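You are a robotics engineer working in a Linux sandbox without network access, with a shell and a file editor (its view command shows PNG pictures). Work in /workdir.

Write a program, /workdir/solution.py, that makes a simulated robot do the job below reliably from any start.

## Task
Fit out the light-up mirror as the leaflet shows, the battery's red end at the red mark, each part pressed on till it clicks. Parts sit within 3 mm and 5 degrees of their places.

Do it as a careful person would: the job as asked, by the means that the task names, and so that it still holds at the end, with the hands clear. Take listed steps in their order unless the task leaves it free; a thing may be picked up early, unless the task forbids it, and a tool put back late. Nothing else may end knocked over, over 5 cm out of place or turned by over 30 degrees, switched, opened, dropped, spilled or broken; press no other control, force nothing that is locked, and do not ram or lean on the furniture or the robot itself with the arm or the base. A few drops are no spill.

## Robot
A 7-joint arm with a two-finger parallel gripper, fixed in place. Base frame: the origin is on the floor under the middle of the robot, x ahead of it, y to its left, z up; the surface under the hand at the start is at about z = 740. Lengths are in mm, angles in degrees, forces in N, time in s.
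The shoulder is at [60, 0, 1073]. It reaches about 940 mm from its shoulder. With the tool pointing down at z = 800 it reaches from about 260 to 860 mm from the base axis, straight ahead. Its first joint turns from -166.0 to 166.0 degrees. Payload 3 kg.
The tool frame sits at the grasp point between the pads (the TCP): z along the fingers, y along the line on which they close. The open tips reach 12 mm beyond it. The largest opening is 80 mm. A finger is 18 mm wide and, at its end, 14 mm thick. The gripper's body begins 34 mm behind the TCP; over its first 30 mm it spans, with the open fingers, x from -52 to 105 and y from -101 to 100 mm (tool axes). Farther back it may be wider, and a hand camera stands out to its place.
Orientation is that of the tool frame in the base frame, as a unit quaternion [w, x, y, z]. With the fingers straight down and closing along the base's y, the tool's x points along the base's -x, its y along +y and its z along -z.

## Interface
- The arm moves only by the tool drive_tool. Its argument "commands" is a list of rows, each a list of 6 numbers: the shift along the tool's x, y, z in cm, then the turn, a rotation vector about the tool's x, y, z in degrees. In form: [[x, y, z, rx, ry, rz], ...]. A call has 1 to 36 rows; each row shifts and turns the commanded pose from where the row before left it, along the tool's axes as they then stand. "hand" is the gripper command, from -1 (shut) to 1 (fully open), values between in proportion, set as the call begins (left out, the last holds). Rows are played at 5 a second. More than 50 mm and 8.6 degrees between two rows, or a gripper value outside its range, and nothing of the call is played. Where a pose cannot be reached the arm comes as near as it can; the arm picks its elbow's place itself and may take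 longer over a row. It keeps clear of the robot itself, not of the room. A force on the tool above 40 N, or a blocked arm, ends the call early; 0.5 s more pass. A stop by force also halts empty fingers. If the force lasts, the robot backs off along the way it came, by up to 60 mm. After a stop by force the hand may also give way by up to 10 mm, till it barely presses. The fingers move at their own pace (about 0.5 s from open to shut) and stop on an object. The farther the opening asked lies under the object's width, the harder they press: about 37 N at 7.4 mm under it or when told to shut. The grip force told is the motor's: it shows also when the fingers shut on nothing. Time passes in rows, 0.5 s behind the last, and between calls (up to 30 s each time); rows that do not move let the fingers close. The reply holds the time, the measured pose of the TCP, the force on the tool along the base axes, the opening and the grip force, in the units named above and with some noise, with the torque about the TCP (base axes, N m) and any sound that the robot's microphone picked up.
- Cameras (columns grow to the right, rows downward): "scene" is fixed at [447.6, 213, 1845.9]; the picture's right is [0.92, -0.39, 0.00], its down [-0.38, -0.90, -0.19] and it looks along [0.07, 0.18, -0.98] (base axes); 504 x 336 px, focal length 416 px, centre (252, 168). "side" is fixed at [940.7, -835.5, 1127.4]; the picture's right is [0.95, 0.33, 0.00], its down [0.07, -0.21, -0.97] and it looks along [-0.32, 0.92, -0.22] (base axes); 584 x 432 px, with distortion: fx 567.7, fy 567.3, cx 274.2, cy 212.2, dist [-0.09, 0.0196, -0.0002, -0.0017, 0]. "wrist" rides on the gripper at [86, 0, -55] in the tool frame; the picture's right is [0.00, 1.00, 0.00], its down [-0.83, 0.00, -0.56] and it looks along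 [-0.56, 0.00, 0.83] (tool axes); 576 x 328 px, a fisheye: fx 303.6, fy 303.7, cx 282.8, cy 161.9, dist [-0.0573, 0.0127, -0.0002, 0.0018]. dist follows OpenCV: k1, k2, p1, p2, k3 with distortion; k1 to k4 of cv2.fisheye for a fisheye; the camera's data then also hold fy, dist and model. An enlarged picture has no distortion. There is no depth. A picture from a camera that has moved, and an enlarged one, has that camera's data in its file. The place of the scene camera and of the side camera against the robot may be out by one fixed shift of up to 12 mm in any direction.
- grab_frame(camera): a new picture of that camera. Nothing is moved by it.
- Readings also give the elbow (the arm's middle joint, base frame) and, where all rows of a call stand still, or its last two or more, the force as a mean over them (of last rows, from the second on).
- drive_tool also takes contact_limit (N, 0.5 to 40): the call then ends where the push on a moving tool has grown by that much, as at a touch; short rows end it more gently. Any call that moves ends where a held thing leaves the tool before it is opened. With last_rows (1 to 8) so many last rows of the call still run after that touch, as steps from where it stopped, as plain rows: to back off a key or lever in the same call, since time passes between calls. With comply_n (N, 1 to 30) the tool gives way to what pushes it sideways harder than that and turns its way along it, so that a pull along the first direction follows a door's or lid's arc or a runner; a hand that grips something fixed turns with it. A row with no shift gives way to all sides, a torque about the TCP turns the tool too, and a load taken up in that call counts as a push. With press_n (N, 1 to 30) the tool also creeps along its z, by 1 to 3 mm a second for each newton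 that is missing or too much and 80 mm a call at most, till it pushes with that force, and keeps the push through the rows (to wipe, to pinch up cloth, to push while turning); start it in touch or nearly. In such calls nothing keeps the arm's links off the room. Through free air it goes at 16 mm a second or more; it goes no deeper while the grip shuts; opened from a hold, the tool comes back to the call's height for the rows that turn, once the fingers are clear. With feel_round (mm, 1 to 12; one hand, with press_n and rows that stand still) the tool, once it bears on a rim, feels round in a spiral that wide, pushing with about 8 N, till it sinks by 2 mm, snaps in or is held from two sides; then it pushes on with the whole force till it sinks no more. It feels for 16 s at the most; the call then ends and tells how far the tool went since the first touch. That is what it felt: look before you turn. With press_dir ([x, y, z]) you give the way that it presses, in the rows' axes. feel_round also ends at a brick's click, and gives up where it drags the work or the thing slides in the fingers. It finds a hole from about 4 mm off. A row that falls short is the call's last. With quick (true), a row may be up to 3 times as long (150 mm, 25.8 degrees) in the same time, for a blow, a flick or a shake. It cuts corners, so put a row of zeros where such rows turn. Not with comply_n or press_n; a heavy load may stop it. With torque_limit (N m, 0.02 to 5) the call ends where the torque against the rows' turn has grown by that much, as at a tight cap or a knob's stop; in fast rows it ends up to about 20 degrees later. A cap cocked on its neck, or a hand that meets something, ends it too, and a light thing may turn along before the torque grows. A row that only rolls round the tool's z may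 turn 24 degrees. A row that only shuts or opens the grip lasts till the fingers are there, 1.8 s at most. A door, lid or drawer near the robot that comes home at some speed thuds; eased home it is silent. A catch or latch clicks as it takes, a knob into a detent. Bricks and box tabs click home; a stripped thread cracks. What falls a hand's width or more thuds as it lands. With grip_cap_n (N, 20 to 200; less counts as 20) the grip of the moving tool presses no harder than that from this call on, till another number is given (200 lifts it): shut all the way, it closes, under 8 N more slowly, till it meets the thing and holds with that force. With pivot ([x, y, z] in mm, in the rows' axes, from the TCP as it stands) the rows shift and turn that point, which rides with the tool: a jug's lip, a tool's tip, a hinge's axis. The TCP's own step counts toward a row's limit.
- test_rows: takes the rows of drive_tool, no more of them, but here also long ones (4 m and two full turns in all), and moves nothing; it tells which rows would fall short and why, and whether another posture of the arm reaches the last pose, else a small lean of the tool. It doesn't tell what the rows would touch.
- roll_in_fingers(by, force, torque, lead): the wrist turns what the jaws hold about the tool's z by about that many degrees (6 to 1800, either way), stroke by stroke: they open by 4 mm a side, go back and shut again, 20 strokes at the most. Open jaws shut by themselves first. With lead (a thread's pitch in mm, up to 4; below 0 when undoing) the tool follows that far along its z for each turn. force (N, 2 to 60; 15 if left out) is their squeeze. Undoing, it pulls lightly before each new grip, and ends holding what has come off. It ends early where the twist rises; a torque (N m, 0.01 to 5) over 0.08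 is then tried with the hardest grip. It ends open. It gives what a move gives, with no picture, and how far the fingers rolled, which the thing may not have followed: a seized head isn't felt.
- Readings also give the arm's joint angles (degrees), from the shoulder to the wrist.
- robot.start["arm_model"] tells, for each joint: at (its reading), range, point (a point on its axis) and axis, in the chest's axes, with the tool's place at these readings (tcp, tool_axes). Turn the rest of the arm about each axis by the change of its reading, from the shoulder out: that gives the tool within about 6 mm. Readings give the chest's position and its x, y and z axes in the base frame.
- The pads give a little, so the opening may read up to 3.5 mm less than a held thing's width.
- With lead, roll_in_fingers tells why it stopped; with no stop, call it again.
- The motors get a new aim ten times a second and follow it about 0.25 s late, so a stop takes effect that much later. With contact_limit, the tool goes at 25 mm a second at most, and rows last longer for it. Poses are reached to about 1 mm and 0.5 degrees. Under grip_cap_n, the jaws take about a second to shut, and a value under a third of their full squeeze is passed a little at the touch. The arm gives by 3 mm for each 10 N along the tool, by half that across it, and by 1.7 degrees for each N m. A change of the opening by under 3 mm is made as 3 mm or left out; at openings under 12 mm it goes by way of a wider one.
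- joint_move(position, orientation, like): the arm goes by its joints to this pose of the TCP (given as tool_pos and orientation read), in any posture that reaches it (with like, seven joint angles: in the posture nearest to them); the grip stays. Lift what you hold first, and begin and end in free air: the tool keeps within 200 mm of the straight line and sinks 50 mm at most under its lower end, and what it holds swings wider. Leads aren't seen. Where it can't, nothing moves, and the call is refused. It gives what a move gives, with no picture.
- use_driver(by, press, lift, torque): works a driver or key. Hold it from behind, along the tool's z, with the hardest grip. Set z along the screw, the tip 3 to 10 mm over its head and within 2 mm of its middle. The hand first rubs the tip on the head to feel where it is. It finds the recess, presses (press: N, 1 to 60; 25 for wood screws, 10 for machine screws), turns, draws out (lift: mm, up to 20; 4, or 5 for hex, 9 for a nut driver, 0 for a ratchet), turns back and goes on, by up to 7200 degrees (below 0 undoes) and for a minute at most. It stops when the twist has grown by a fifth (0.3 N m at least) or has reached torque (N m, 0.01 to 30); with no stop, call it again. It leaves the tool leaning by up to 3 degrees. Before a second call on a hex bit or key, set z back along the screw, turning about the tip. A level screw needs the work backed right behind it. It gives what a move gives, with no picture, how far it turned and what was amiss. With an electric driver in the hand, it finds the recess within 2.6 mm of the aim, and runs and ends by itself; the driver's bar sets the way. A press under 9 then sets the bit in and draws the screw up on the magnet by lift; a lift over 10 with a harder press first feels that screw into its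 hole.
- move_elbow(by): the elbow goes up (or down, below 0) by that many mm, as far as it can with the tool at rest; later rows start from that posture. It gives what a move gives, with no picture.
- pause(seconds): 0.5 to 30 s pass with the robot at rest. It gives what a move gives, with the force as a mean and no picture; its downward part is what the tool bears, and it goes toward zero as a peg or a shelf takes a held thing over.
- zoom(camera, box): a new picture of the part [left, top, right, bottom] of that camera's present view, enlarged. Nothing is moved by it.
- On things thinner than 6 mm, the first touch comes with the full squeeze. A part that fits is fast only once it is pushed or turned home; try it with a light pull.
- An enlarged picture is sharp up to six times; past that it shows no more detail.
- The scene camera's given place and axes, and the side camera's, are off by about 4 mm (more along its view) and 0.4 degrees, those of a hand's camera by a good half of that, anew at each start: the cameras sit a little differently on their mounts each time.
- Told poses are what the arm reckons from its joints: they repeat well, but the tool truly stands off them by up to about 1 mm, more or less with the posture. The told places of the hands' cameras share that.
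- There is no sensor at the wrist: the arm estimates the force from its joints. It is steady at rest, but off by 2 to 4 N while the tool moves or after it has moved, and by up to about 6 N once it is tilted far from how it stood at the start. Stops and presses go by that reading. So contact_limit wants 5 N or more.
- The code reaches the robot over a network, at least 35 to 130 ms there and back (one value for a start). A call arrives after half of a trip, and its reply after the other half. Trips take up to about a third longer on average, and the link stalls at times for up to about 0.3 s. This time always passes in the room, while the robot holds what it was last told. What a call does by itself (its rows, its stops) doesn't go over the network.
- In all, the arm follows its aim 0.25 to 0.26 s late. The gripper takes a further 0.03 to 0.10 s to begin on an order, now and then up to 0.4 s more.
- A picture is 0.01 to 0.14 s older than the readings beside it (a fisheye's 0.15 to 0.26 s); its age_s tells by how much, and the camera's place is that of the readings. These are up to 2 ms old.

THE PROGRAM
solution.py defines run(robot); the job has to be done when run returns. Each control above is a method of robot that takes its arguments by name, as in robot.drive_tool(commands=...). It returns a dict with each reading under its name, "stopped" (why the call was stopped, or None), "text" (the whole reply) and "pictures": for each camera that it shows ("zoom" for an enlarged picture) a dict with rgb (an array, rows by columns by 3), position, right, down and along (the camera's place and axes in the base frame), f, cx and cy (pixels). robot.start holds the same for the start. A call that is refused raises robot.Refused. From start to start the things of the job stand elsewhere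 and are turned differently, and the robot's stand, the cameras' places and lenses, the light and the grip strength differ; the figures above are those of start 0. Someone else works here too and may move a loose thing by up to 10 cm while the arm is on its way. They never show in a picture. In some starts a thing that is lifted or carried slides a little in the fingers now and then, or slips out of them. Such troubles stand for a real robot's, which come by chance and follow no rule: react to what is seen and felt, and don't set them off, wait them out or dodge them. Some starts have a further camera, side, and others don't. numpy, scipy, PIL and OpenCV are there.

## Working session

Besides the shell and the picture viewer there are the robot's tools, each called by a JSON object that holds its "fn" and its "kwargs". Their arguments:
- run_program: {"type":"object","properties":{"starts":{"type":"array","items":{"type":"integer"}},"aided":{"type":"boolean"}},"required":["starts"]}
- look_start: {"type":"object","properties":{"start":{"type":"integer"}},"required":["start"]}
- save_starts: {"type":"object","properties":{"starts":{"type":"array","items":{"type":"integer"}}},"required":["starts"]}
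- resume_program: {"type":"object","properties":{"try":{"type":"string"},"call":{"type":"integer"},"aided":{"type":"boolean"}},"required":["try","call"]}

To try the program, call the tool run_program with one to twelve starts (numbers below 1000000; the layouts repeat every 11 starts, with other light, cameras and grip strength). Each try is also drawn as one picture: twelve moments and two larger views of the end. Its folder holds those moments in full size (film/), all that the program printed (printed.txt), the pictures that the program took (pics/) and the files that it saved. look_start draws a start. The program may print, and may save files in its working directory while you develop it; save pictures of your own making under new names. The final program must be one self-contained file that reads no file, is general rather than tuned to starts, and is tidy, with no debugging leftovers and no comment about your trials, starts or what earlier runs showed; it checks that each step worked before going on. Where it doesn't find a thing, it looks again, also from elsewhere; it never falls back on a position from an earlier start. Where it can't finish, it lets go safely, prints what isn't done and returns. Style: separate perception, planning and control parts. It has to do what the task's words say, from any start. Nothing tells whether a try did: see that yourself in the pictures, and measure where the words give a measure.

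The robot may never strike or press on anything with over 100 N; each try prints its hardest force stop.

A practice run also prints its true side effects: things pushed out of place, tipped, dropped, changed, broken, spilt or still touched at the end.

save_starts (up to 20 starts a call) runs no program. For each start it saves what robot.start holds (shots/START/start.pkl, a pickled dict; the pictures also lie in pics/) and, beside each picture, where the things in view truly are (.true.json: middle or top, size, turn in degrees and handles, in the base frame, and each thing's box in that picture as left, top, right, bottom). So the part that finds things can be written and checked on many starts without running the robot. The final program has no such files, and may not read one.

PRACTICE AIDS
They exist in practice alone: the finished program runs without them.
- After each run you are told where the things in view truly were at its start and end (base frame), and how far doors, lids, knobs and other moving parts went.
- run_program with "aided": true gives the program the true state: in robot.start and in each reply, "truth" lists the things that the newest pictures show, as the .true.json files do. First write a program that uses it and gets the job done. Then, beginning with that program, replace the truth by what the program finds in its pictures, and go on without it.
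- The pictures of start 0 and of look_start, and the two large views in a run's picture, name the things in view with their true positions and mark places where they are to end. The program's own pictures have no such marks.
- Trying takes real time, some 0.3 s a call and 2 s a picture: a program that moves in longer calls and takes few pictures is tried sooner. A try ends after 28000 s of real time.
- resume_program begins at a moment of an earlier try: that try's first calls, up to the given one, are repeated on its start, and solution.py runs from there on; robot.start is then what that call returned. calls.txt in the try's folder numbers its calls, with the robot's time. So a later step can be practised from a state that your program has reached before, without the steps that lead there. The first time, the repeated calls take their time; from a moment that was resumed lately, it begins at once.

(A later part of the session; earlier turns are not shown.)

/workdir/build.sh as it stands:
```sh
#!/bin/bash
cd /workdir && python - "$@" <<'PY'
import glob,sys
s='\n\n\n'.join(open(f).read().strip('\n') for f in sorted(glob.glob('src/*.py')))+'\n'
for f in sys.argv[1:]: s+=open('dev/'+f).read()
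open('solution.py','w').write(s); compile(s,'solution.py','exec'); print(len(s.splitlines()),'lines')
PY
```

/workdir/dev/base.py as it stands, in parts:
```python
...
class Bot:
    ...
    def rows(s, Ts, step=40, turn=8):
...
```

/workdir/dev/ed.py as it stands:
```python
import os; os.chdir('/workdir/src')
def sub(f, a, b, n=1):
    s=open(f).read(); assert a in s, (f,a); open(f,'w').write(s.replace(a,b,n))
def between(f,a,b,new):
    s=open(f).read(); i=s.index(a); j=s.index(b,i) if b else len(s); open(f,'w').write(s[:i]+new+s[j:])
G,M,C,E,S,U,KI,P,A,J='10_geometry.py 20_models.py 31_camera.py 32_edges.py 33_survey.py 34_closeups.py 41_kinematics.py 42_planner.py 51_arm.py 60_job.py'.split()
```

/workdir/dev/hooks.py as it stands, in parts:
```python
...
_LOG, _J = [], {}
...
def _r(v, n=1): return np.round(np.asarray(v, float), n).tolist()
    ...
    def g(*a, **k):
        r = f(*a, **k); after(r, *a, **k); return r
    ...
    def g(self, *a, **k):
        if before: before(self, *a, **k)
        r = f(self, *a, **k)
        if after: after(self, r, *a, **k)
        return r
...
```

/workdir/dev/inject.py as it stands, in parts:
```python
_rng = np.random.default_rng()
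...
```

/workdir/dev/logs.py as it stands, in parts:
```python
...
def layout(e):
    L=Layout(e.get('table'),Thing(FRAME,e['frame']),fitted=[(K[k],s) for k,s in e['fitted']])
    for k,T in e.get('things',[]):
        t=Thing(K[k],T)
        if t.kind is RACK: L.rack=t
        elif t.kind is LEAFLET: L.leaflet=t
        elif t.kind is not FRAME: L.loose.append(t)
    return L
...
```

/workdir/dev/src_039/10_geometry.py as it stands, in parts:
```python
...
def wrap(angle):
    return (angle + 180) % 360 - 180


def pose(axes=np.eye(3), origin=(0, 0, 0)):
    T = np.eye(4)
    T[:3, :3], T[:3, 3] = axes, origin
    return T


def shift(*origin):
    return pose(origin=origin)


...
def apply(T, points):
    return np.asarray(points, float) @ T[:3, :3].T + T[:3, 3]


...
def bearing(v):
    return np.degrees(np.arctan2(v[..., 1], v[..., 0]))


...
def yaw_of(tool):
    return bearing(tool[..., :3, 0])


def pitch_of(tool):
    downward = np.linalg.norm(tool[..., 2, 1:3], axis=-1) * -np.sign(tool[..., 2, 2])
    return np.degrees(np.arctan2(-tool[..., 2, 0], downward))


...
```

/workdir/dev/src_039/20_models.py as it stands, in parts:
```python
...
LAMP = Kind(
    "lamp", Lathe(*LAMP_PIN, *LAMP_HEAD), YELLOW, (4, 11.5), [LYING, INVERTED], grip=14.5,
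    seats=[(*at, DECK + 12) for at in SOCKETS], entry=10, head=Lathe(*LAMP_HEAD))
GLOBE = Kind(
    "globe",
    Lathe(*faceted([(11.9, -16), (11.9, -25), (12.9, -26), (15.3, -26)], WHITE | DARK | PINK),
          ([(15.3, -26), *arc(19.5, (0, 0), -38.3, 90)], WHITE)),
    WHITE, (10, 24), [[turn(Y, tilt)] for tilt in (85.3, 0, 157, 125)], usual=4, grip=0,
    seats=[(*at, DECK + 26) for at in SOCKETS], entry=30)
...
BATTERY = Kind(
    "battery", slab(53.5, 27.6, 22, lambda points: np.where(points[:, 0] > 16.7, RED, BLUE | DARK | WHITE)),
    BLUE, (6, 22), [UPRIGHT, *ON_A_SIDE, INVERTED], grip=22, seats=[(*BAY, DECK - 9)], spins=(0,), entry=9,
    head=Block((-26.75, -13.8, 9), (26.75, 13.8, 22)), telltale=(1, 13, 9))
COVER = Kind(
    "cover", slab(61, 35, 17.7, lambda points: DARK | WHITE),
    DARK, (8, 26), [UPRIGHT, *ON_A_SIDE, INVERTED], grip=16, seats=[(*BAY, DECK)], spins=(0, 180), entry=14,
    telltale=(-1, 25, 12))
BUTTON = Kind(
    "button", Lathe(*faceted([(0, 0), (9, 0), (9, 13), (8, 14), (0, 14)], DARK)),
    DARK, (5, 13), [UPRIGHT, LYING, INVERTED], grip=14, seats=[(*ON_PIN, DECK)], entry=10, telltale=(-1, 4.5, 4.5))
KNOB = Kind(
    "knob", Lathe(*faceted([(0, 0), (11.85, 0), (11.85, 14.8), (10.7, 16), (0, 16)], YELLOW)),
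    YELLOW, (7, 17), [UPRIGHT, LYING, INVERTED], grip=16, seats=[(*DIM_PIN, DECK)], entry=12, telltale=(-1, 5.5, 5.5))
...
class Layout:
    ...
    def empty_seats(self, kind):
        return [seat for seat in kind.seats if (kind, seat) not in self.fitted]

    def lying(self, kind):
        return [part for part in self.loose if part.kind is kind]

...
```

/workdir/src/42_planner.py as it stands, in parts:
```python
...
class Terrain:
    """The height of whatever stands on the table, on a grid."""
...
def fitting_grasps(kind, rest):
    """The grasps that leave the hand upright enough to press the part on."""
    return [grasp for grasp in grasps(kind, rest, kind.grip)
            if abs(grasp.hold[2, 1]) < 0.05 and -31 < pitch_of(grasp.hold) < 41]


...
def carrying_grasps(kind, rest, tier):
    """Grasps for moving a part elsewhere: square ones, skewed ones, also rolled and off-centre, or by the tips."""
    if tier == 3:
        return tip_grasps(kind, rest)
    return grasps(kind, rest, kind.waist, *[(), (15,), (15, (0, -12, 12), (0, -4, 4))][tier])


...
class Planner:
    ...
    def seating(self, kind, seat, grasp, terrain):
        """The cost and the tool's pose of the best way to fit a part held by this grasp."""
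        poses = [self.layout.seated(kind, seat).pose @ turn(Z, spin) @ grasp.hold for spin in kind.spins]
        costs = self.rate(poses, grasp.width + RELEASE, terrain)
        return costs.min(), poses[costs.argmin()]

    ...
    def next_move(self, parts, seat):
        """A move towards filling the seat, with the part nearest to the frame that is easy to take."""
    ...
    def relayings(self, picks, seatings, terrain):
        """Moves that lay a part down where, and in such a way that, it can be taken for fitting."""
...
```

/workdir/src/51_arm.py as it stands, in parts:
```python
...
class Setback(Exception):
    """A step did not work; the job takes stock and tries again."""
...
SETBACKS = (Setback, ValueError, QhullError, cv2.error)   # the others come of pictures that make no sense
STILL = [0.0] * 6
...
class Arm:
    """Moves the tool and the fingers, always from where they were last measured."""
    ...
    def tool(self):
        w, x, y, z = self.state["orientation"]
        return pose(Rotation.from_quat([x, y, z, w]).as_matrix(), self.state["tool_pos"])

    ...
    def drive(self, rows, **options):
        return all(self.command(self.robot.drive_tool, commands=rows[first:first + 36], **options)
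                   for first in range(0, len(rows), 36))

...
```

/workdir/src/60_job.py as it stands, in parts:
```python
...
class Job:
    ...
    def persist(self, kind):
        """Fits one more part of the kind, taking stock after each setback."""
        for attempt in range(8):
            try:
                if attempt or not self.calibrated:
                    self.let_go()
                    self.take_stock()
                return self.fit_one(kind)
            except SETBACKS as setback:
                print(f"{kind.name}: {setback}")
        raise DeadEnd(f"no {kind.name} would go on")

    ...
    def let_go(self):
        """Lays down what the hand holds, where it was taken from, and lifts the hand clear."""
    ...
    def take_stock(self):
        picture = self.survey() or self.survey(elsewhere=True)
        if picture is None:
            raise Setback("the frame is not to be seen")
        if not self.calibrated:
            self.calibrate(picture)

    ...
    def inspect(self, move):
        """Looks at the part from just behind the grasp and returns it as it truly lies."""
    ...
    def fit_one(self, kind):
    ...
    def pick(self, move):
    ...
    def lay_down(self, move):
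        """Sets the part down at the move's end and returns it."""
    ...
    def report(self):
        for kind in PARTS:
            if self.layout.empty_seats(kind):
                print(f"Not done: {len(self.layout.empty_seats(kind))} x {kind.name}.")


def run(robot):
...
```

```bash
cd /workdir && cat dev/inject.py; cat > dev/tips.py <<'E'
def _tips(self):
    rng = np.random.default_rng(int(abs(self.arm.state['tool_pos'][0]) * 10))
    self.take_stock()
    L, P = self.layout, self.planner
    todo = [p.middle for p in L.lying(GLOBE)] + [p.middle for p in L.lying(LAMP)[:4]] + [p.middle for k in (BATTERY, COVER, KNOB, BUTTON) for p in L.lying(k)]
    for at in todo:
        try:
            part = min(L.loose, key=lambda p: np.linalg.norm(p.middle - at)); kind = part.kind
            def plan(part, only=None):
                terrain = Terrain(L, part)
                seatings = [{g: P.seating(kind, kind.seats[0], g, terrain) for g in fitting_grasps(kind, r)} for r in range(len(kind.rests))]
                G = [g for g in carrying_grasps(kind, part.rest, 3) if -51 < pitch_of(kind.rests[part.rest] @ g.hold) < -40]
                picks = [m for m in P.picks(part, [only] if only else G, terrain) if m.cost - m.grasp.cost < 6]
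                if not picks: return None
                if not only:
                    y = yaw_of(picks[rng.integers(len(picks))].pick)
                    picks = [max((m for m in picks if abs(wrap(yaw_of(m.pick) - y)) < 1), key=lambda m: m.grasp.cost)]
                return min(P.relayings(picks, seatings, terrain), key=lambda m: m.cost, default=None)
            m = plan(part)
            if m is None: print('TIP none', kind.name); continue
            part = self.inspect(m); m = plan(part)
            if m is None or m.cost == np.inf: print('TIP none', kind.name); continue
            tag = 'TIP %s skew %.0f back %.0f width %.0f span %.0f' % (kind.name, wrap(yaw_of(m.pick) - bearing(part.pose[:3, 2 if kind.round else 0])), np.linalg.norm((apply(m.pick, [0, 0, 3]) - apply(part.pose, Z * kind.waist))[:2]), m.grasp.width, m.grasp.span)
            print(tag)
            self.pick(m); gap = self.arm.gap
            laid = self.lay_down(m)
            m2 = P.next_move([laid], kind.seats[0]); self.inspect(m2)
            print(tag, 'OK gap', gap)
        except SETBACKS as e:
            print('TIP FAIL', e); self.let_go(); self.take_stock()
Job.run = _tips
E
./build.sh hooks.py tips.py
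```

```text
_rng = np.random.default_rng()
_travel = Arm.travel
def _dropping(self, *legs, pace):
    job = _J['job']
    if job.carrying and len(legs) == 3 and _J.pop('drop', False):
        rows = [row for leg in legs for row in rows_along(leg, pace) + [STILL]]
        k = int(_rng.integers(1, len(rows)))
        self.drive(rows[:k]); self.drive([STILL] * 2, hand=float(min(1, (self.gap + 5) / 40 - 1)))
        print('  INJECT drop', job.carrying.part.kind.name, _r(self.tool[:3, 3], 0))
        self.drive([STILL] * 4, hand=-1.0); self.drive(rows[k:] + [STILL] * 2)
    else:
        _travel(self, *legs, pace=pace)
Arm.travel = _dropping
def _arm_fault(self, r, m):
    kind = m.part.kind
    _J['drop'] = _rng.random() < (0.08 if kind in (LAMP, GLOBE) else 0.35) and _J.setdefault('n', {}).get(kind, 0) < (2 if kind in (LAMP, GLOBE) else 1)
    if _J['drop']: _J['n'][kind] = _J['n'].get(kind, 0) + 1
    elif m.seat and _rng.random() < 0.1:
        d = _rng.choice([6, 12, 25, 70]) * heading(_rng.choice([0, 90, 180, 270, _rng.uniform(0, 360)]) + yaw_of(self.layout.frame.pose))
        a = _rng.choice([0, 0, 3, -12])
        D = sliding(self.layout.frame)([d[0], d[1], a])
        self.layout.frame = Thing(FRAME, D @ self.layout.frame.pose); m.put = D @ m.put
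        print('  INJECT frame', _r(d), a)
_method(Job, 'pick', after=_arm_fault)
_read = read_layout
def read_layout(view, layout, refuted):
    r = _read(view, layout, refuted)
    hide = _J.setdefault('hide', _rng.choice([None, None, KNOB, BUTTON, BATTERY, COVER]))
    if hide and r and len(layout.empty_seats(GLOBE)) == 0 and not _J.get('swept'):
        layout.loose = [p for p in layout.loose if p.kind is not hide]; print('  INJECT hide', hide.name)
    return r
def _hide_now(self, kind):
    if kind is _J.get('hide') and not _J.get('swept'): self.layout.loose = [p for p in self.layout.loose if p.kind is not kind]
_method(Job, 'fit_one', before=_hide_now)
_method(Planner, 'lookouts', before=lambda self: _J.update(swept=True) if _J.get('kind') is _J.get('hide') else None)
_method(Job, 'fit_one', before=lambda self, k: _J.update(kind=k))
_route = Planner.route
def _flaky(self, start, posture, goal, cloud, laden):
    if not laden and _rng.random() < 0.02 and _t() - _J.get('flaked', -99) > 60:
        _J['flaked'] = _t(); print('  INJECT noroute'); return None
    return _route(self, start, posture, goal, cloud, laden)
Planner.route = _flaky
2123 lines
```

{"fn": "run_program", "kwargs": {"starts": [500,502,504,507], "aided": false}}

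```text
start 500: the program ran to its end; ended at 617 s after 312 calls; force stops 0; side effects: none; picture: runs/046_start500/film.png
truly, at the start (base frame, mm): mirror frame middle [461.0, 399.0, 759.0], turned -142.0 degrees; plug-in lamp middle [814.0, 137.0, 748.0], turned 6.0 degrees; frosted globe middle [74.0, 689.0, 758.0], turned 166.0 degrees; plug-in lamp middle [479.0, 17.0, 748.0], turned 13.0 degrees; frosted globe middle [265.0, 571.0, 758.0], turned -159.0 degrees; plug-in lamp middle [577.0, 159.0, 748.0], turned 31.0 degrees; frosted globe middle [212.0, 479.0, 758.0], turned -167.0 degrees; plug-in lamp middle [398.0, 121.0, 748.0], turned 13.0 degrees; frosted globe middle [156.0, 387.0, 758.0], turned 66.0 degrees; plug-in lamp middle [665.0, 18.0, 748.0], turned -32.0 degrees; frosted globe middle [152.0, 611.0, 758.0], turned -29.0 degrees; plug-in lamp middle [570.0, -7.0, 748.0], turned 92.0 degrees; frosted globe middle [396.0, 754.0, 758.0], turned -114.0 degrees; plug-in lamp middle [530.0, 179.0, 748.0], turned 162.0 degrees; frosted globe middle [351.0, 600.0, 758.0], turned 34.0 degrees; plug-in lamp middle [498.0, 123.0, 748.0], turned 86.0 degrees
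truly, at the end (base frame, mm): mirror frame middle [461.0, 399.0, 759.0], turned -142.0 degrees; plug-in lamp middle [203.0, 497.0, 748.0], turned 30.0 degrees; frosted globe middle [30.0, 630.0, 758.0], turned 119.0 degrees; plug-in lamp middle [479.0, 17.0, 748.0], turned 13.0 degrees; frosted globe middle [408.0, 552.0, 758.0], turned -38.0 degrees; plug-in lamp middle [577.0, 159.0, 748.0], turned 31.0 degrees; frosted globe middle [293.0, 474.0, 758.0], turned -18.0 degrees; plug-in lamp middle [398.0, 121.0, 748.0], turned 13.0 degrees; frosted globe middle [746.0, -106.0, 758.0], turned -39.0 degrees; plug-in lamp middle [658.0, 22.0, 748.0], turned 87.0 degrees; frosted globe middle [300.0, 651.0, 758.0], turned -119.0 degrees; plug-in lamp middle [-49.0, 655.0, 748.0], turned 119.0 degrees; frosted globe middle [200.0, 400.0, 758.0], turned -90.0 degrees; plug-in lamp middle [530.0, 179.0, 748.0], turned 162.0 degrees; frosted globe middle [651.0, -52.0, 758.0], turned 58.0 degrees; plug-in lamp middle [500.0, 103.0, 748.0], turned 89.0 degrees
                                                                                                                                                                                                                                                                                                                                                                                                                                                                                                                                                                                                                                                                                                                                                                                                                                                                                                                                                                                                                                                                                                                                                                                                                                                                                                                                                                             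                                                                                                                                                                                                                                                                                                                                                                                                                                                                                                                                                                                                                                                                                                                                                                                                                                                                                                                                                                                                                                                                                                                                                                                 
END fitted 0 sim 617 real 559 cpu 80

start 502: the program ran to its end; ended at 446 s after 205 calls; force stops 0; side effects: none; picture: runs/046_start502/film.png
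truly, at the start (base frame, mm): mirror frame middle [680.0, 31.0, 759.0], turned 174.0 degrees; plug-in lamp middle [462.0, -214.0, 748.0], turned -96.0 degrees; frosted globe middle [829.0, 278.0, 758.0], turned -114.0 degrees; plug-in lamp middle [601.0, -460.0, 748.0], turned -121.0 degrees; frosted globe middle [781.0, 367.0, 758.0], turned -71.0 degrees; plug-in lamp middle [488.0, -265.0, 748.0], turned 42.0 degrees; frosted globe middle [544.0, 371.0, 758.0], turned 145.0 degrees; plug-in lamp middle [794.0, -360.0, 748.0], turned 4.0 degrees; frosted globe middle [425.0, -13.0, 758.0], turned -35.0 degrees; plug-in lamp middle [511.0, -159.0, 748.0], turned 134.0 degrees; frosted globe middle [459.0, 184.0, 758.0], turned 142.0 degrees; plug-in lamp middle [553.0, -404.0, 748.0], turned -153.0 degrees; frosted globe middle [555.0, 225.0, 758.0], turned -148.0 degrees; plug-in lamp middle [644.0, -146.0, 748.0], turned 173.0 degrees; frosted globe middle [677.0, 312.0, 758.0], turned -6.0 degrees; plug-in lamp middle [711.0, -197.0, 748.0], turned 61.0 degrees
truly, at the end (base frame, mm): 
                                                                                                                                                                                                                                                                                                                                                                                                                                                                                                                                                                                                                                                                                                                                                                                                                                                                                                                                                                                                                                                                                                                                                                                                                                                                                                                         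                                                                                                                                                                                                                                                                                                                                                                                                                                                                                                                                                                                                                                                                                                                                                                                                                                                                                                                                                                                                                                                                                                                                                                                                                                     
END fitted 0 sim 446 real 402 cpu 53

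start 504: the program ran to its end; ended at 473 s after 243 calls; force stops 0; side effects: none; picture: runs/046_start504/film.png
truly, at the start (base frame, mm): mirror frame middle [590.0, -108.0, 759.0], turned -91.0 degrees; plug-in lamp middle [714.0, -380.0, 748.0], turned 100.0 degrees; frosted globe middle [696.0, 111.0, 758.0], turned 145.0 degrees; plug-in lamp middle [450.0, -419.0, 748.0], turned -169.0 degrees; frosted globe middle [713.0, 182.0, 758.0], turned -107.0 degrees; plug-in lamp middle [363.0, -393.0, 748.0], turned 156.0 degrees; frosted globe middle [423.0, 131.0, 758.0], turned 158.0 degrees; plug-in lamp middle [354.0, -313.0, 748.0], turned 130.0 degrees; frosted globe middle [451.0, 215.0, 758.0], turned -72.0 degrees; plug-in lamp middle [484.0, -298.0, 748.0], turned -117.0 degrees; frosted globe middle [389.0, 32.0, 758.0], turned -101.0 degrees; plug-in lamp middle [701.0, -292.0, 748.0], turned 22.0 degrees; frosted globe middle [594.0, 367.0, 758.0], turned 139.0 degrees; plug-in lamp middle [527.0, -479.0, 748.0], turned -28.0 degrees; frosted globe middle [530.0, 112.0, 758.0], turned 63.0 degrees; plug-in lamp middle [411.0, -159.0, 748.0], turned -143.0 degrees
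truly, at the end (base frame, mm): mirror frame middle [590.0, -108.0, 759.0], turned -91.0 degrees; plug-in lamp middle [714.0, -380.0, 748.0], turned 100.0 degrees; frosted globe middle [696.0, 111.0, 758.0], turned 145.0 degrees; plug-in lamp middle [450.0, -419.0, 748.0], turned -169.0 degrees; frosted globe middle [749.0, 199.0, 758.0], turned -150.0 degrees; plug-in lamp middle [505.0, -550.0, 748.0], turned 89.0 degrees; frosted globe middle [407.0, 127.0, 758.0], turned 123.0 degrees; plug-in lamp middle [445.0, -496.0, 748.0], turned -177.0 degrees; frosted globe middle [450.0, 299.0, 758.0], turned 149.0 degrees; plug-in lamp middle [484.0, -298.0, 748.0], turned -117.0 degrees; frosted globe middle [359.0, 92.0, 758.0], turned 83.0 degrees; plug-in lamp middle [701.0, -292.0, 748.0], turned 22.0 degrees; frosted globe middle [598.0, 349.0, 758.0], turned 180.0 degrees; plug-in lamp middle [527.0, -479.0, 748.0], turned -28.0 degrees; frosted globe middle [552.0, 197.0, 758.0], turned -118.0 degrees; plug-in lamp middle [411.0, -159.0, 748.0], turned -143.0 degrees
                                                                                                                                                                                                                                                                                                                                                                                                                                                                                                                                                                                                                                                                                                                                                                                                                                                                                                                                                                                                                                                                                                                                                                                                                                                                                                                                                           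                                                                                                                                                                                                                                                                                                                                                                                                                                                                                                                                                                                                                                                                                                                                                                                                                                                                                                                                                                                                                                                                                                                                                                                                   
END fitted 0 sim 473 real 442 cpu 66

start 507: the program ran to its end; ended at 375 s after 178 calls; force stops 0; side effects: none; picture: runs/046_start507/film.png
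truly, at the start (base frame, mm): mirror frame middle [483.0, 350.0, 759.0], turned -116.0 degrees; plug-in lamp middle [541.0, 46.0, 748.0], turned 152.0 degrees; frosted globe middle [259.0, 443.0, 758.0], turned 133.0 degrees; plug-in lamp middle [832.0, 87.0, 748.0], turned 158.0 degrees; frosted globe middle [414.0, 592.0, 758.0], turned 24.0 degrees; plug-in lamp middle [848.0, 258.0, 748.0], turned -179.0 degrees; frosted globe middle [169.0, 660.0, 758.0], turned -45.0 degrees; plug-in lamp middle [658.0, -53.0, 748.0], turned 40.0 degrees; frosted globe middle [291.0, 526.0, 758.0], turned 153.0 degrees; plug-in lamp middle [630.0, 33.0, 748.0], turned 31.0 degrees; frosted globe middle [325.0, 606.0, 758.0], turned -52.0 degrees; plug-in lamp middle [592.0, 166.0, 748.0], turned 93.0 degrees; frosted globe middle [165.0, 466.0, 758.0], turned -33.0 degrees; plug-in lamp middle [601.0, 88.0, 748.0], turned -82.0 degrees; frosted globe middle [356.0, 680.0, 758.0], turned 126.0 degrees; plug-in lamp middle [705.0, -33.0, 748.0], turned -137.0 degrees
truly, at the end (base frame, mm): mirror frame middle [483.0, 350.0, 759.0], turned -116.0 degrees; plug-in lamp middle [541.0, 46.0, 748.0], turned 152.0 degrees; frosted globe middle [96.0, 695.0, 761.0], turned 48.0 degrees; plug-in lamp middle [832.0, 87.0, 748.0], turned 158.0 degrees; frosted globe middle [414.0, 592.0, 758.0], turned 24.0 degrees; plug-in lamp middle [848.0, 258.0, 748.0], turned -179.0 degrees; frosted globe middle [697.0, 48.0, 758.0], turned -33.0 degrees; plug-in lamp middle [658.0, -53.0, 748.0], turned 40.0 degrees; frosted globe middle [250.0, 598.0, 758.0], turned -149.0 degrees; plug-in lamp middle [630.0, 33.0, 748.0], turned 31.0 degrees; frosted globe middle [0.0, 698.0, 758.0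], turned -30.0 degrees; plug-in lamp middle [592.0, 166.0, 748.0], turned 93.0 degrees; frosted globe middle [200.0, 500.0, 758.0], turned -120.0 degrees; plug-in lamp middle [601.0, 88.0, 748.0], turned -82.0 degrees; frosted globe middle [356.0, 680.0, 758.0], turned 126.0 degrees; plug-in lamp middle [705.0, -33.0, 748.0], turned -137.0 degrees
                                                                                                                                                                                                                                                                                                                                                                                                                                                                                                                                                                                                                                                                                                                                                                                                                                                                                                                                                                                                                                                                                                                                                                                                                                                                                                                                                                                                                                                                                                                                                                                                                                                                                                                                                                                                                                                                                                                                                                                                                                                                                                                                 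                                                                                                                                                                                                                                                                                                                                                                                                                             
END fitted 0 sim 375 real 342 cpu 40
```

```bash
cd /workdir && for d in runs/046_*; do echo == $d; grep -v "^ *$" $d/printed.txt | grep -A3 -B0 "TIP" | grep "TIP.*OK\|TIP none\|FAIL\|Trace" | cut -c1-150; done; grep -B5 -A1 "TIP FAIL" runs/046_*/printed.txt | cut -d- -f2- | cut -c1-170
```

```text
== runs/046_start500
TIP globe skew -105 back 12 width 46 span 52 OK gap 46.4
TIP globe skew 0 back 32 width 31 span 39 OK gap 29.3
TIP globe skew -15 back 28 width 32 span 43 OK gap 29.7
TIP FAIL the part is not where it was seen
TIP globe skew -75 back 17 width 40 span 48 OK gap 39.6
TIP globe skew -15 back 28 width 32 span 43 OK gap 29.7
TIP FAIL the fingers did not close on the part
TIP FAIL the fingers did not close on the part
TIP FAIL the fingers did not close on the part
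TIP lamp skew -150 back 8 width 16 span 22 OK gap 14.3
TIP lamp skew -180 back 16 width 14 span 16 OK gap 14.1
TIP lamp skew 135 back 6 width 16 span 28 OK gap 20.7
TIP battery skew -30 back 24 width 28 span 51 OK gap 27.3
TIP cover skew -15 back 32 width 35 span 50 OK gap 35.6
TIP knob skew 90 back 12 width 23 span 24 OK gap 22.0
TIP FAIL the part slipped out
== runs/046_start502
TIP globe skew 120 back 7 width 39 span 55 OK gap 47.9
TIP none globe
TIP globe skew 15 back 28 width 32 span 43 OK gap 29.4
TIP globe skew -105 back 15 width 46 span 52 OK gap 42.2
TIP globe skew 150 back 16 width 36 span 39 OK gap 35.7
TIP none globe
TIP none globe
TIP FAIL the fingers did not close on the part
TIP lamp skew 120 back 11 width 16 span 30 OK gap 19.5
TIP lamp skew 0 back 20 width 9 span 16 OK gap 7.1
TIP lamp skew 90 back 9 width 28 span 28 OK gap 27.1
TIP none lamp
TIP battery skew -15 back 28 width 28 span 41 OK gap 28.1
TIP cover skew 75 back 16 width 61 span 68 OK gap 63.0
TIP none knob
TIP none button
== runs/046_start504
TIP globe skew -15 back 12 width 39 span 43 OK gap 37.4
TIP FAIL the fingers did not close on the part
TIP FAIL the fingers did not close on the part
TIP globe skew 150 back 16 width 36 span 39 OK gap 35.9
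TIP none globe
TIP globe skew 150 back 16 width 36 span 39 OK gap 35.9
TIP FAIL the fingers did not close on the part
TIP globe skew 75 back 17 width 40 span 48 OK gap 39.4
TIP none lamp
TIP lamp skew -150 back 8 width 16 span 22 OK gap 14.4
TIP lamp skew 150 back 8 width 16 span 22 OK gap 14.2
TIP none lamp
TIP battery skew -75 back 16 width 54 span 59 OK gap 55.4
TIP cover skew -150 back 24 width 35 span 61 OK gap 34.9
TIP knob skew 45 back 12 width 23 span 24 OK gap 22.2
TIP none button
== runs/046_start507
TIP globe skew 150 back 16 width 36 span 39 OK gap 35.8
TIP none globe
TIP globe skew 105 back 15 width 46 span 52 OK gap 43.9
TIP globe skew 120 back 7 width 39 span 55 OK gap 47.7
TIP globe skew -105 back 15 width 46 span 52 OK gap 43.9
TIP globe skew 75 back 17 width 40 span 48 OK gap 39.3
TIP none globe
TIP none globe
TIP none lamp
TIP none lamp
TIP none lamp
TIP none lamp
TIP battery skew -165 back 28 width 28 span 41 OK gap 27.6
TIP cover skew -180 back 36 width 35 span 35 OK gap 34.7
TIP knob skew 135 back 12 width 23 span 24 OK gap 22.2
TIP none button
t118 pick globe [156.0, 386.0] pitch -42 gap 56 cost 19.7 -> [758.0, -74.0]
   gap 29.7 37.9
  #12 examine globe 0 [750.9, -102.0] moved [2.2, -2.1, 0.0] 10 q1.00
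TIP globe skew -15 back 28 width 32 span 43 OK gap 29.7
  #13 examine globe 3 [52.3, 674.0] moved [-21.6, -16.8, 2.6] 85 q0.11
runs/046_start500/printed.txt:TIP FAIL the part is not where it was seen
  #14 survey True [8, 8, 1, 1, 1, 1] odd [] [460.7, 398.6, 753.0]
-
  #18 examine globe 0 [50.8, 548.1] moved [0.1, -1.9, 0.0] 10 q1.00
TIP globe skew -15 back 28 width 32 span 43 OK gap 29.7
  #19 examine globe 0 [264.4, 570.7] moved [-0.3, -1.3, 0.0] 0 q1.00
TIP globe skew -135 back 18 width 34 span 42
t259 pick globe [264.0, 571.0] pitch -42 gap 55 cost 21.6 -> [144.0, 571.0]
runs/046_start500/printed.txt:TIP FAIL the fingers did not close on the part
  #20 survey True [8, 8, 1, 1, 1, 1] odd [] [460.7, 398.6, 753.0]
  #21 examine globe 0 [211.3, 478.2] moved [0.0, -1.2, 0.0] 0 q1.00
TIP globe skew -135 back 18 width 34 span 42
t295 pick globe [211.0, 478.0] pitch -42 gap 55 cost 22.7 -> [184.0, 516.0]
runs/046_start500/printed.txt:TIP FAIL the fingers did not close on the part
  #22 survey True [8, 8, 1, 1, 1, 1] odd [] [460.7, 398.6, 753.0]
  #23 examine lamp 0 [665.1, 18.0] moved [1.0, 1.2, 0.0] 4 q0.91
TIP lamp skew 30 back 16 width 15 span 24
t331 pick lamp [665.0, 18.0] pitch -42 gap 37 cost 19.0 -> [206.0, 564.0]
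runs/046_start500/printed.txt:TIP FAIL the fingers did not close on the part
  #24 survey True [8, 8, 1, 1, 1, 1] odd [] [460.7, 398.6, 753.0]
-
TIP knob skew 90 back 12 width 23 span 24 OK gap 22.0
  #37 examine button 0 [780.4, 63.7] moved [0.8, 1.5, 0.0] 0 q1.00
TIP button skew -105 back 12 width 17 span 18
t591 pick button [780.0, 64.0] pitch -42 gap 31 cost 26.3 -> [107.0, 688.0]
   gap 15.8 38.4
runs/046_start500/printed.txt:TIP FAIL the part slipped out
  #38 survey True [8, 8, 1, 1, 1, 1] odd [] [460.7, 398.6, 753.0]
-
TIP none globe
TIP none globe
  #17 examine globe 0 [781.5, 366.2] moved [-1.7, 2.0, 0.0] 41 q0.97
TIP globe skew 135 back 18 width 34 span 41
t216 pick globe [781.0, 366.0] pitch -42 gap 54 cost 27.6 -> [606.0, 429.0]
runs/046_start502/printed.txt:TIP FAIL the fingers did not close on the part
  #18 survey True [8, 8, 1, 1, 1, 1] odd [] [680.3, 30.8, 753.0]
-
  #8 examine globe 0 [499.7, 500.4] moved [-0.8, 0.8, 0.0] 7 q1.00
TIP globe skew -15 back 12 width 39 span 43 OK gap 37.4
  #9 examine globe 0 [530.9, 113.0] moved [0.5, -0.3, 0.0] 0 q1.00
TIP globe skew -105 back 15 width 46 span 52
t82 pick globe [531.0, 113.0] pitch -42 gap 65 cost 24.4 -> [437.0, 313.0]
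runs/046_start504/printed.txt:TIP FAIL the fingers did not close on the part
  #10 survey True [8, 8, 1, 1, 1, 1] odd [] [590.1, -107.2, 753.0]
  #11 examine globe 0 [389.2, 32.3] moved [-0.3, 0.2, 0.0] 0 q1.00
TIP globe skew -90 back 20 width 42 span 46
t118 pick globe [389.0, 32.0] pitch -42 gap 59 cost 31.0 -> [431.0, 311.0]
runs/046_start504/printed.txt:TIP FAIL the fingers did not close on the part
  #12 survey True [8, 8, 1, 1, 1, 1] odd [] [590.1, -107.2, 753.0]
-
  #16 examine globe 0 [749.3, 200.1] moved [-0.0, 0.2, 0.0] 0 q1.00
TIP globe skew 150 back 16 width 36 span 39 OK gap 35.9
  #17 examine globe 0 [424.6, 133.7] moved [-0.1, -1.4, 0.0] 1 q0.85
TIP globe skew 135 back 18 width 34 span 41
t217 pick globe [425.0, 134.0] pitch -42 gap 54 cost 23.2 -> [429.0, -506.0]
runs/046_start504/printed.txt:TIP FAIL the fingers did not close on the part
  #18 survey True [8, 8, 1, 1, 1, 1] odd [] [590.1, -107.2, 753.0]
```

```bash
cd /workdir/dev && python - <<'E'
from ed import *
sub(J,'''                return self.fit_one(kind)
''','''                if self.layout.empty_seats(kind):
                    self.fit_one(kind)
                return
''')
s=open('/workdir/dev/inject.py').read()
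s=s.replace("self.drive([STILL] * 4, hand=-1.0); self.drive(rows[k:] + [STILL] * 2)","self.drive([STILL] * 4, hand=-1.0); self.drive(rows[k:k + 1] + [STILL]); raise Setback('the part slipped out')")
s+='''
_lower = Arm.lower
def _letting(self, goal, limit, pace):
    job = _J['job']
    if job.carrying and self.holding and self.tool[2, 3] - goal[2, 3] > 9 and _rng.random() < 0.03 and _J.setdefault('low', 0) < 2:
        _J['low'] += 1
        part = shift(*(self.tool[:3, 3] - goal[:3, 3]) * _rng.uniform(0.1, 0.9)) @ goal
        _lower(self, part, limit, pace); self.drive([STILL] * 2, hand=float(min(1, (self.gap + 5) / 40 - 1)))
        print('  INJECT low drop', job.carrying.part.kind.name, _r(self.tool[:3, 3], 0), job.carrying.seat)
        self.drive([STILL] * 4, hand=-1.0); raise Setback('the part slipped out')
    return _lower(self, goal, limit, pace)
Arm.lower = _letting
'''
open('/workdir/dev/inject.py','w').write(s)
E
cd /workdir && diff -r dev/src_039 src; awk 'length>120' src/*.py; ./build.sh hooks.py inject.py
```

```text
diff -r dev/src_039/42_planner.py src/42_planner.py
76c76
< def grasps(kind, rest, height, yaw_step=90, rolls=(0,), offsets=(0,)):
---
> def grasps(kind, rest, height, yaw_step=90, rolls=(0,), offsets=(0,), backs=(0,)):
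84c84
<     for yaw, pitch, roll, offset in lattice(yaws, pitches, rolls, offsets):
---
>     for yaw, pitch, roll, offset, back in lattice(yaws, pitches, rolls, offsets, backs):
89c89
<         tool = tool @ shift(offset, 0, -PAD_CENTRE)
---
>         tool = shift(*-back * heading(yaw)) @ tool @ shift(offset, 0, -PAD_CENTRE)
91,92c91,92
<         span = max(width, 2 * np.abs(points[np.abs(points[:, 0]) < 11, 1]).max())
<         cost = abs(pitch) / (5 if kind in (BUTTON, KNOB) else 40) + abs(roll) / 4 + abs(offset) / 3
---
>         span = max(width, 2 * np.abs(points[np.abs(points[:, 0]) < 11, 1]).max(initial=0))
>         cost = abs(pitch) / (5 if kind in (BUTTON, KNOB) else 40) + abs(roll) / 4 + abs(offset) / 3 + back / 2
105a106,116
> def tip_grasps(kind, rest):
>     """Grasps with the very tips on one side of a part, where it tapers little: for one far off or hemmed in."""
>     found = []
>     for grasp in grasps(kind, rest, kind.waist, 15, backs=range(8, 37, 4)):
>         x, y, z = apply(inverse(grasp.hold), kind.shape.points).T
>         outer, inner = (y[(np.abs(x) < 9 - rim) & (z < 12 - rim)] for rim in (0, 2))
>         if (inner > 3).any() and (inner < -3).any() and np.ptp(outer) - np.ptp(inner) < 2:
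>             found.append(replace(grasp, width=min(grasp.width, np.ptp(inner))))
>     return found
> 
> 
108c119,121
<     """Grasps for moving a part elsewhere: square ones, skewed ones, or also rolled and off-centre."""
---
>     """Grasps for moving a part elsewhere: square ones, skewed ones, also rolled and off-centre, or by the tips."""
>     if tier == 3:
>         return tip_grasps(kind, rest)
199c212
<             for tier, bearable in enumerate((4, 5, 8)):
---
>             for tier, bearable in enumerate((4, 5, 8, 16)):
diff -r dev/src_039/51_arm.py src/51_arm.py
13a14,17
> class Refusal(Setback):
>     """The robot would not make a move."""
> 
> 
69c73,74
<         """Calls one of the robot's controls; False if it was cut short."""
---
>         """Calls one of the robot's controls; False if it was cut short, a setback if the part in the hand was lost."""
>         laden = self.holding and "hand" not in arguments
73c78
<             raise Setback(f"a move was refused: {refusal}") from None
---
>             raise Refusal(f"a move was refused: {refusal}") from None
74a80,81
>         if laden and not self.holding:
>             raise Setback("the part slipped out")
82c89
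<         with suppress(Setback):
---
>         with suppress(Refusal):
diff -r dev/src_039/60_job.py src/60_job.py
31c31,33
<                 return self.fit_one(kind)
---
>                 if self.layout.empty_seats(kind):
>                     self.fit_one(kind)
>                 return
57d58
<         self.check_grip()
63c64
<         with suppress(Setback):
---
>         with suppress(Refusal):
77,80d77
<     def check_grip(self):
<         if self.carrying and not self.arm.holding:
<             raise Setback("the part slipped out")
< 
252d248
<         self.check_grip()
271d266
<             self.check_grip()
274c269
<         if arm.clicks == clicks and arm.holding:
---
>         if arm.clicks == clicks:
2149 lines
```

{"fn": "run_program", "kwargs": {"starts": [600,601,602,603,604,605,606,607,608,609,610], "aided": false}}

```text
start 600: the program ran to its end; ended at 2818 s after 1432 calls; force stops 0; side effects: none; picture: runs/047_start600/film.png
truly, at the start (base frame, mm): mirror frame middle [526.0, 304.0, 759.0], turned -55.0 degrees; plug-in lamp middle [856.0, 176.0, 748.0], turned -165.0 degrees; frosted globe middle [247.0, 356.0, 758.0], turned -86.0 degrees; plug-in lamp middle [425.0, 119.0, 748.0], turned -114.0 degrees; frosted globe middle [398.0, 593.0, 758.0], turned 51.0 degrees; plug-in lamp middle [693.0, -55.0, 748.0], turned 102.0 degrees; frosted globe middle [212.0, 624.0, 758.0], turned -169.0 degrees; plug-in lamp middle [797.0, 6.0, 748.0], turned -39.0 degrees; frosted globe middle [311.0, 396.0, 758.0], turned 125.0 degrees; plug-in lamp middle [784.0, 325.0, 748.0], turned -20.0 degrees; frosted globe middle [249.0, 474.0, 758.0], turned 27.0 degrees; plug-in lamp middle [867.0, 13.0, 748.0], turned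 -100.0 degrees; frosted globe middle [434.0, 705.0, 758.0], turned 74.0 degrees; plug-in lamp middle [710.0, 28.0, 748.0], turned -65.0 degrees; frosted globe middle [160.0, 391.0, 758.0], turned 167.0 degrees; plug-in lamp middle [771.0, -36.0, 748.0], turned -27.0 degrees
truly, at the end (base frame, mm): mirror frame middle [529.0, 303.0, 759.0], turned -54.0 degrees; plug-in lamp middle [587.0, 393.0, 782.0], turned -25.0 degrees; frosted globe middle [633.0, 329.0, 789.0], turned -84.0 degrees; plug-in lamp middle [424.0, 370.0, 782.0], turned 5.0 degrees; frosted globe middle [618.0, 224.0, 789.0], turned -99.0 degrees; plug-in lamp middle [633.0, 329.0, 782.0], turned -9.0 degrees; frosted globe middle [542.0, 455.0, 789.0], turned -54.0 degrees; plug-in lamp middle [559.0, 182.0, 782.0], turned 7.0 degrees; frosted globe middle [424.0, 370.0, 789.0], turned -70.0 degrees; plug-in lamp middle [678.0, 267.0, 782.0], turned -8.0 degrees; frosted globe middle [678.0, 267.0, 789.0], turned -121.0 degrees; plug-in lamp middle [483.0, 413.0, 782.0], turned 41.0 degrees; frosted globe middle [587.0, 393.0, 789.0], turned -84.0 degrees; plug-in lamp middle [542.0, 455.0, 782.0], turned -9.0 degrees; frosted globe middle [483.0, 413.0, 789.0], turned -70.0 degrees; plug-in lamp middle [618.0, 224.0, 782.0], turned -11.0 degrees
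                                                                                                                                                                                                                                                                                                                                                                                                                                                                                                                                                                                                                                                                                                                                                                                                                                                                                                                                                                                                                                                                                                                                                                                                                                                                                                                                                                                                                                                                                                                                                                                                                                                                                                                                                                                                                                                                                                                                                                                                                                                                                                                                                                                                                                                                                                                                                                                                                                                                                                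                                                          
END fitted 20 sim 2818 real 2601 cpu 330

start 601: the program ran to its end; ended at 2233 s after 1320 calls; force stops 0; side effects: mirror globe3 on the floor; picture: runs/047_start601/film.png
truly, at the start (base frame, mm): mirror frame middle [680.0, 31.0, 759.0], turned 174.0 degrees; plug-in lamp middle [462.0, -214.0, 748.0], turned -96.0 degrees; frosted globe middle [829.0, 278.0, 758.0], turned -114.0 degrees; plug-in lamp middle [601.0, -460.0, 748.0], turned -121.0 degrees; frosted globe middle [781.0, 367.0, 758.0], turned -71.0 degrees; plug-in lamp middle [488.0, -265.0, 748.0], turned 42.0 degrees; frosted globe middle [544.0, 371.0, 758.0], turned 145.0 degrees; plug-in lamp middle [794.0, -360.0, 748.0], turned 4.0 degrees; frosted globe middle [425.0, -13.0, 758.0], turned -35.0 degrees; plug-in lamp middle [511.0, -159.0, 748.0], turned 134.0 degrees; frosted globe middle [459.0, 184.0, 758.0], turned 142.0 degrees; plug-in lamp middle [553.0, -404.0, 748.0], turned -153.0 degrees; frosted globe middle [555.0, 225.0, 758.0], turned -148.0 degrees; plug-in lamp middle [644.0, -146.0, 748.0], turned 173.0 degrees; frosted globe middle [677.0, 312.0, 758.0], turned -6.0 degrees; plug-in lamp middle [711.0, -197.0, 748.0], turned 61.0 degrees
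truly, at the end (base frame, mm): mirror frame middle [681.0, 31.0, 759.0], turned 174.0 degrees; plug-in lamp middle [709.0, -73.0, 782.0], turned 81.0 degrees; frosted globe middle [555.0, -56.0, 789.0], turned 54.0 degrees; plug-in lamp middle [631.0, -64.0, 782.0], turned -37.0 degrees; frosted globe middle [563.0, 17.0, 789.0], turned -131.0 degrees; plug-in lamp middle [555.0, -56.0, 782.0], turned -36.0 degrees; frosted globe middle [571.0, 89.0, 789.0], turned -96.0 degrees; plug-in lamp middle [571.0, 89.0, 782.0], turned -7.0 degrees; frosted globe middle [505.0, -457.0, 18.0], turned 65.0 degrees; plug-in lamp middle [786.0, -81.0, 782.0], turned -81.0 degrees; frosted globe middle [794.0, -8.0, 789.0], turned 39.0 degrees; plug-in lamp middle [563.0, 17.0, 782.0], turned -37.0 degrees; frosted globe middle [786.0, -81.0, 789.0], turned -171.0 degrees; plug-in lamp middle [801.0, 64.0, 782.0], turned 99.0 degrees; frosted globe middle [709.0, -73.0, 789.0], turned 174.0 degrees; plug-in lamp middle [794.0, -8.0, 782.0], turned -97.0 degrees
                                                                                                                                                                                                                                                                                                                                                                                                                                                                                                                                                                                                                                                                                                                                                                                                                                                                                                                                                                                                                                                                                                                                                                                                                                                                                                                                                                                  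                                                                                                                                                                                                                                                                                                                                                                                                                                                                                                                                                                                                                                                                                                                                                                                                                                                                                                                                                                                                                                                                                                                                                                        
END fitted 15 sim 2233 real 2184 cpu 325

start 602: the program ran to its end; ended at 1423 s after 933 calls; force stops 0; side effects: none; picture: runs/047_start602/film.png
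truly, at the start (base frame, mm): mirror frame middle [396.0, 467.0, 759.0], turned -45.0 degrees; plug-in lamp middle [774.0, 203.0, 748.0], turned -79.0 degrees; frosted globe middle [277.0, 725.0, 758.0], turned 113.0 degrees; plug-in lamp middle [518.0, 80.0, 748.0], turned -103.0 degrees; frosted globe middle [246.0, 592.0, 758.0], turned -116.0 degrees; plug-in lamp middle [721.0, 120.0, 748.0], turned 5.0 degrees; frosted globe middle [253.0, 840.0, 758.0], turned 126.0 degrees; plug-in lamp middle [489.0, 120.0, 748.0], turned -26.0 degrees; frosted globe middle [212.0, 393.0, 758.0], turned 77.0 degrees; plug-in lamp middle [531.0, 237.0, 748.0], turned -142.0 degrees; frosted globe middle [174.0, 637.0, 758.0], turned -67.0 degrees; plug-in lamp middle [554.0, 202.0, 748.0], turned -104.0 degrees; frosted globe middle [142.0, 712.0, 758.0], turned 35.0 degrees; plug-in lamp middle [450.0, 222.0, 748.0], turned -101.0 degrees; frosted globe middle [81.0, 566.0, 758.0], turned 25.0 degrees; plug-in lamp middle [611.0, 435.0, 748.0], turned 49.0 degrees
truly, at the end (base frame, mm): mirror frame middle [396.0, 467.0, 759.0], turned -45.0 degrees; plug-in lamp middle [439.0, 565.0, 782.0], turned 1.0 degrees; frosted globe middle [277.0, 725.0, 758.0], turned 113.0 degrees; plug-in lamp middle [385.0, 620.0, 782.0], turned -16.0 degrees; frosted globe middle [246.0, 592.0, 758.0], turned -116.0 degrees; plug-in lamp middle [549.0, 456.0, 782.0], turned 16.0 degrees; frosted globe middle [253.0, 840.0, 758.0], turned 126.0 degrees; plug-in lamp middle [494.0, 510.0, 782.0], turned -16.0 degrees; frosted globe middle [212.0, 393.0, 758.0], turned 77.0 degrees; plug-in lamp middle [168.0, 559.0, 754.0], turned 120.0 degrees; frosted globe middle [174.0, 637.0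, 758.0], turned -67.0 degrees; plug-in lamp middle [282.0, 516.0, 782.0], turned 17.0 degrees; frosted globe middle [142.0, 712.0, 758.0], turned 35.0 degrees; plug-in lamp middle [446.0, 352.0, 782.0], turned 6.0 degrees; frosted globe middle [81.0, 566.0, 758.0], turned 25.0 degrees; plug-in lamp middle [497.0, 404.0, 782.0], turned 56.0 degrees
                                                                                                                                                                                                                                                                                                                                                                                                                                                                                                                                                                                                                                                                                                                                                                                                                                                                                                                                                                                                                                                                                                                                                                                                                                                                                                                                                                                                                                                                                                                                                                                                                                                                                                                                                                                                                                                                                                                                                                                                                                                                                                                                 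                                                                                                                                                                                                                                                                                                                                                                                                                          
END fitted 7 sim 1423 real 1523 cpu 312

start 603: the program ran to its end; ended at 2334 s after 1293 calls; force stops 2, the hardest at 44 N; side effects: mirror dimmer is still touched; picture: runs/047_start603/film.png
truly, at the start (base frame, mm): mirror frame middle [590.0, -108.0, 759.0], turned -91.0 degrees; plug-in lamp middle [714.0, -380.0, 748.0], turned 100.0 degrees; frosted globe middle [696.0, 111.0, 758.0], turned 145.0 degrees; plug-in lamp middle [450.0, -419.0, 748.0], turned -169.0 degrees; frosted globe middle [713.0, 182.0, 758.0], turned -107.0 degrees; plug-in lamp middle [363.0, -393.0, 748.0], turned 156.0 degrees; frosted globe middle [423.0, 131.0, 758.0], turned 158.0 degrees; plug-in lamp middle [354.0, -313.0, 748.0], turned 130.0 degrees; frosted globe middle [451.0, 215.0, 758.0], turned -72.0 degrees; plug-in lamp middle [484.0, -298.0, 748.0], turned -117.0 degrees; frosted globe middle [389.0, 32.0, 758.0], turned -101.0 degrees; plug-in lamp middle [701.0, -292.0, 748.0], turned 22.0 degrees; frosted globe middle [594.0, 367.0, 758.0], turned 139.0 degrees; plug-in lamp middle [527.0, -479.0, 748.0], turned -28.0 degrees; frosted globe middle [530.0, 112.0, 758.0], turned 63.0 degrees; plug-in lamp middle [411.0, -159.0, 748.0], turned -143.0 degrees
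truly, at the end (base frame, mm): mirror frame middle [585.0, -98.0, 759.0], turned -93.0 degrees; plug-in lamp middle [532.0, -211.0, 782.0], turned -48.0 degrees; frosted globe middle [605.0, -215.0, 789.0], turned 69.0 degrees; plug-in lamp middle [605.0, -215.0, 782.0], turned -31.0 degrees; frosted globe middle [682.0, -142.0, 789.0], turned -93.0 degrees; plug-in lamp middle [687.0, -64.0, 782.0], turned -33.0 degrees; frosted globe middle [678.0, -219.0, 789.0], turned -153.0 degrees; plug-in lamp middle [682.0, -142.0, 782.0], turned -31.0 degrees; frosted globe middle [687.0, -64.0, 789.0], turned -153.0 degrees; plug-in lamp middle [618.0, 17.0, 782.0], turned -35.0 degrees; frosted globe middle [532.0, -211.0, 789.0], turned -138.0 degrees; plug-in lamp middle [678.0, -219.0, 782.0], turned -66.0 degrees; frosted globe middle [691.0, 13.0, 789.0], turned -93.0 degrees; plug-in lamp middle [691.0, 13.0, 782.0], turned -20.0 degrees; frosted globe middle [545.0, 21.0, 789.0], turned -108.0 degrees; plug-in lamp middle [545.0, 21.0, 782.0], turned -65.0 degrees
                                                                                                                                                                                                                                                                                                                                                                                                                                                                                                                                                                                                                                                                                                                                                                                                                                                                                                                                                                                                                                                                                                                                                                                                                                                                                                                                                                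                                                                                                                                                                                                                                                                                                                                                                                                                                                                                                                                                                                                                                                                                                                                                                                                                                                                                                                                                                                                                                                                                                                                                                                          
END fitted 19 sim 2334 real 2233 cpu 302

start 604: the program ran to its end; ended at 2054 s after 1121 calls; force stops 0; side effects: none; picture: runs/047_start604/film.png
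truly, at the start (base frame, mm): mirror frame middle [431.0, 361.0, 759.0], turned -45.0 degrees; plug-in lamp middle [703.0, -50.0, 748.0], turned -100.0 degrees; frosted globe middle [213.0, 654.0, 758.0], turned -137.0 degrees; plug-in lamp middle [486.0, 125.0, 748.0], turned -116.0 degrees; frosted globe middle [480.0, 636.0, 758.0], turned -42.0 degrees; plug-in lamp middle [810.0, 126.0, 748.0], turned 4.0 degrees; frosted globe middle [391.0, 720.0, 758.0], turned -14.0 degrees; plug-in lamp middle [780.0, 41.0, 748.0], turned 177.0 degrees; frosted globe middle [193.0, 427.0, 758.0], turned 114.0 degrees; plug-in lamp middle [431.0, 99.0, 748.0], turned 138.0 degrees; frosted globe middle [210.0, 513.0, 758.0], turned 35.0 degrees; plug-in lamp middle [625.0, 299.0, 748.0], turned -56.0 degrees; frosted globe middle [244.0, 575.0, 758.0], turned -71.0 degrees; plug-in lamp middle [502.0, 25.0, 748.0], turned -110.0 degrees; frosted globe middle [107.0, 495.0, 758.0], turned -99.0 degrees; plug-in lamp middle [537.0, 209.0, 748.0], turned 177.0 degrees
truly, at the end (base frame, mm): mirror frame middle [432.0, 361.0, 759.0], turned -45.0 degrees; plug-in lamp middle [530.0, 404.0, 782.0], turned 16.0 degrees; frosted globe middle [213.0, 654.0, 758.0], turned -137.0 degrees; plug-in lamp middle [157.0, 571.0, 748.0], turned -16.0 degrees; frosted globe middle [480.0, 636.0, 758.0], turned -42.0 degrees; plug-in lamp middle [369.0, 462.0, 782.0], turned 43.0 degrees; frosted globe middle [391.0, 720.0, 758.0], turned -14.0 degrees; plug-in lamp middle [475.0, 459.0, 782.0], turned 44.0 degrees; frosted globe middle [61.0, 660.0, 758.0], turned 135.0 degrees; plug-in lamp middle [421.0, 514.0, 782.0], turned 26.0 degrees; frosted globe middle [210.0, 513.0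, 758.0], turned 35.0 degrees; plug-in lamp middle [482.0, 246.0, 782.0], turned 16.0 degrees; frosted globe middle [244.0, 575.0, 758.0], turned -71.0 degrees; plug-in lamp middle [533.0, 298.0, 782.0], turned -1.0 degrees; frosted globe middle [107.0, 495.0, 758.0], turned -99.0 degrees; plug-in lamp middle [318.0, 410.0, 782.0], turned 31.0 degrees
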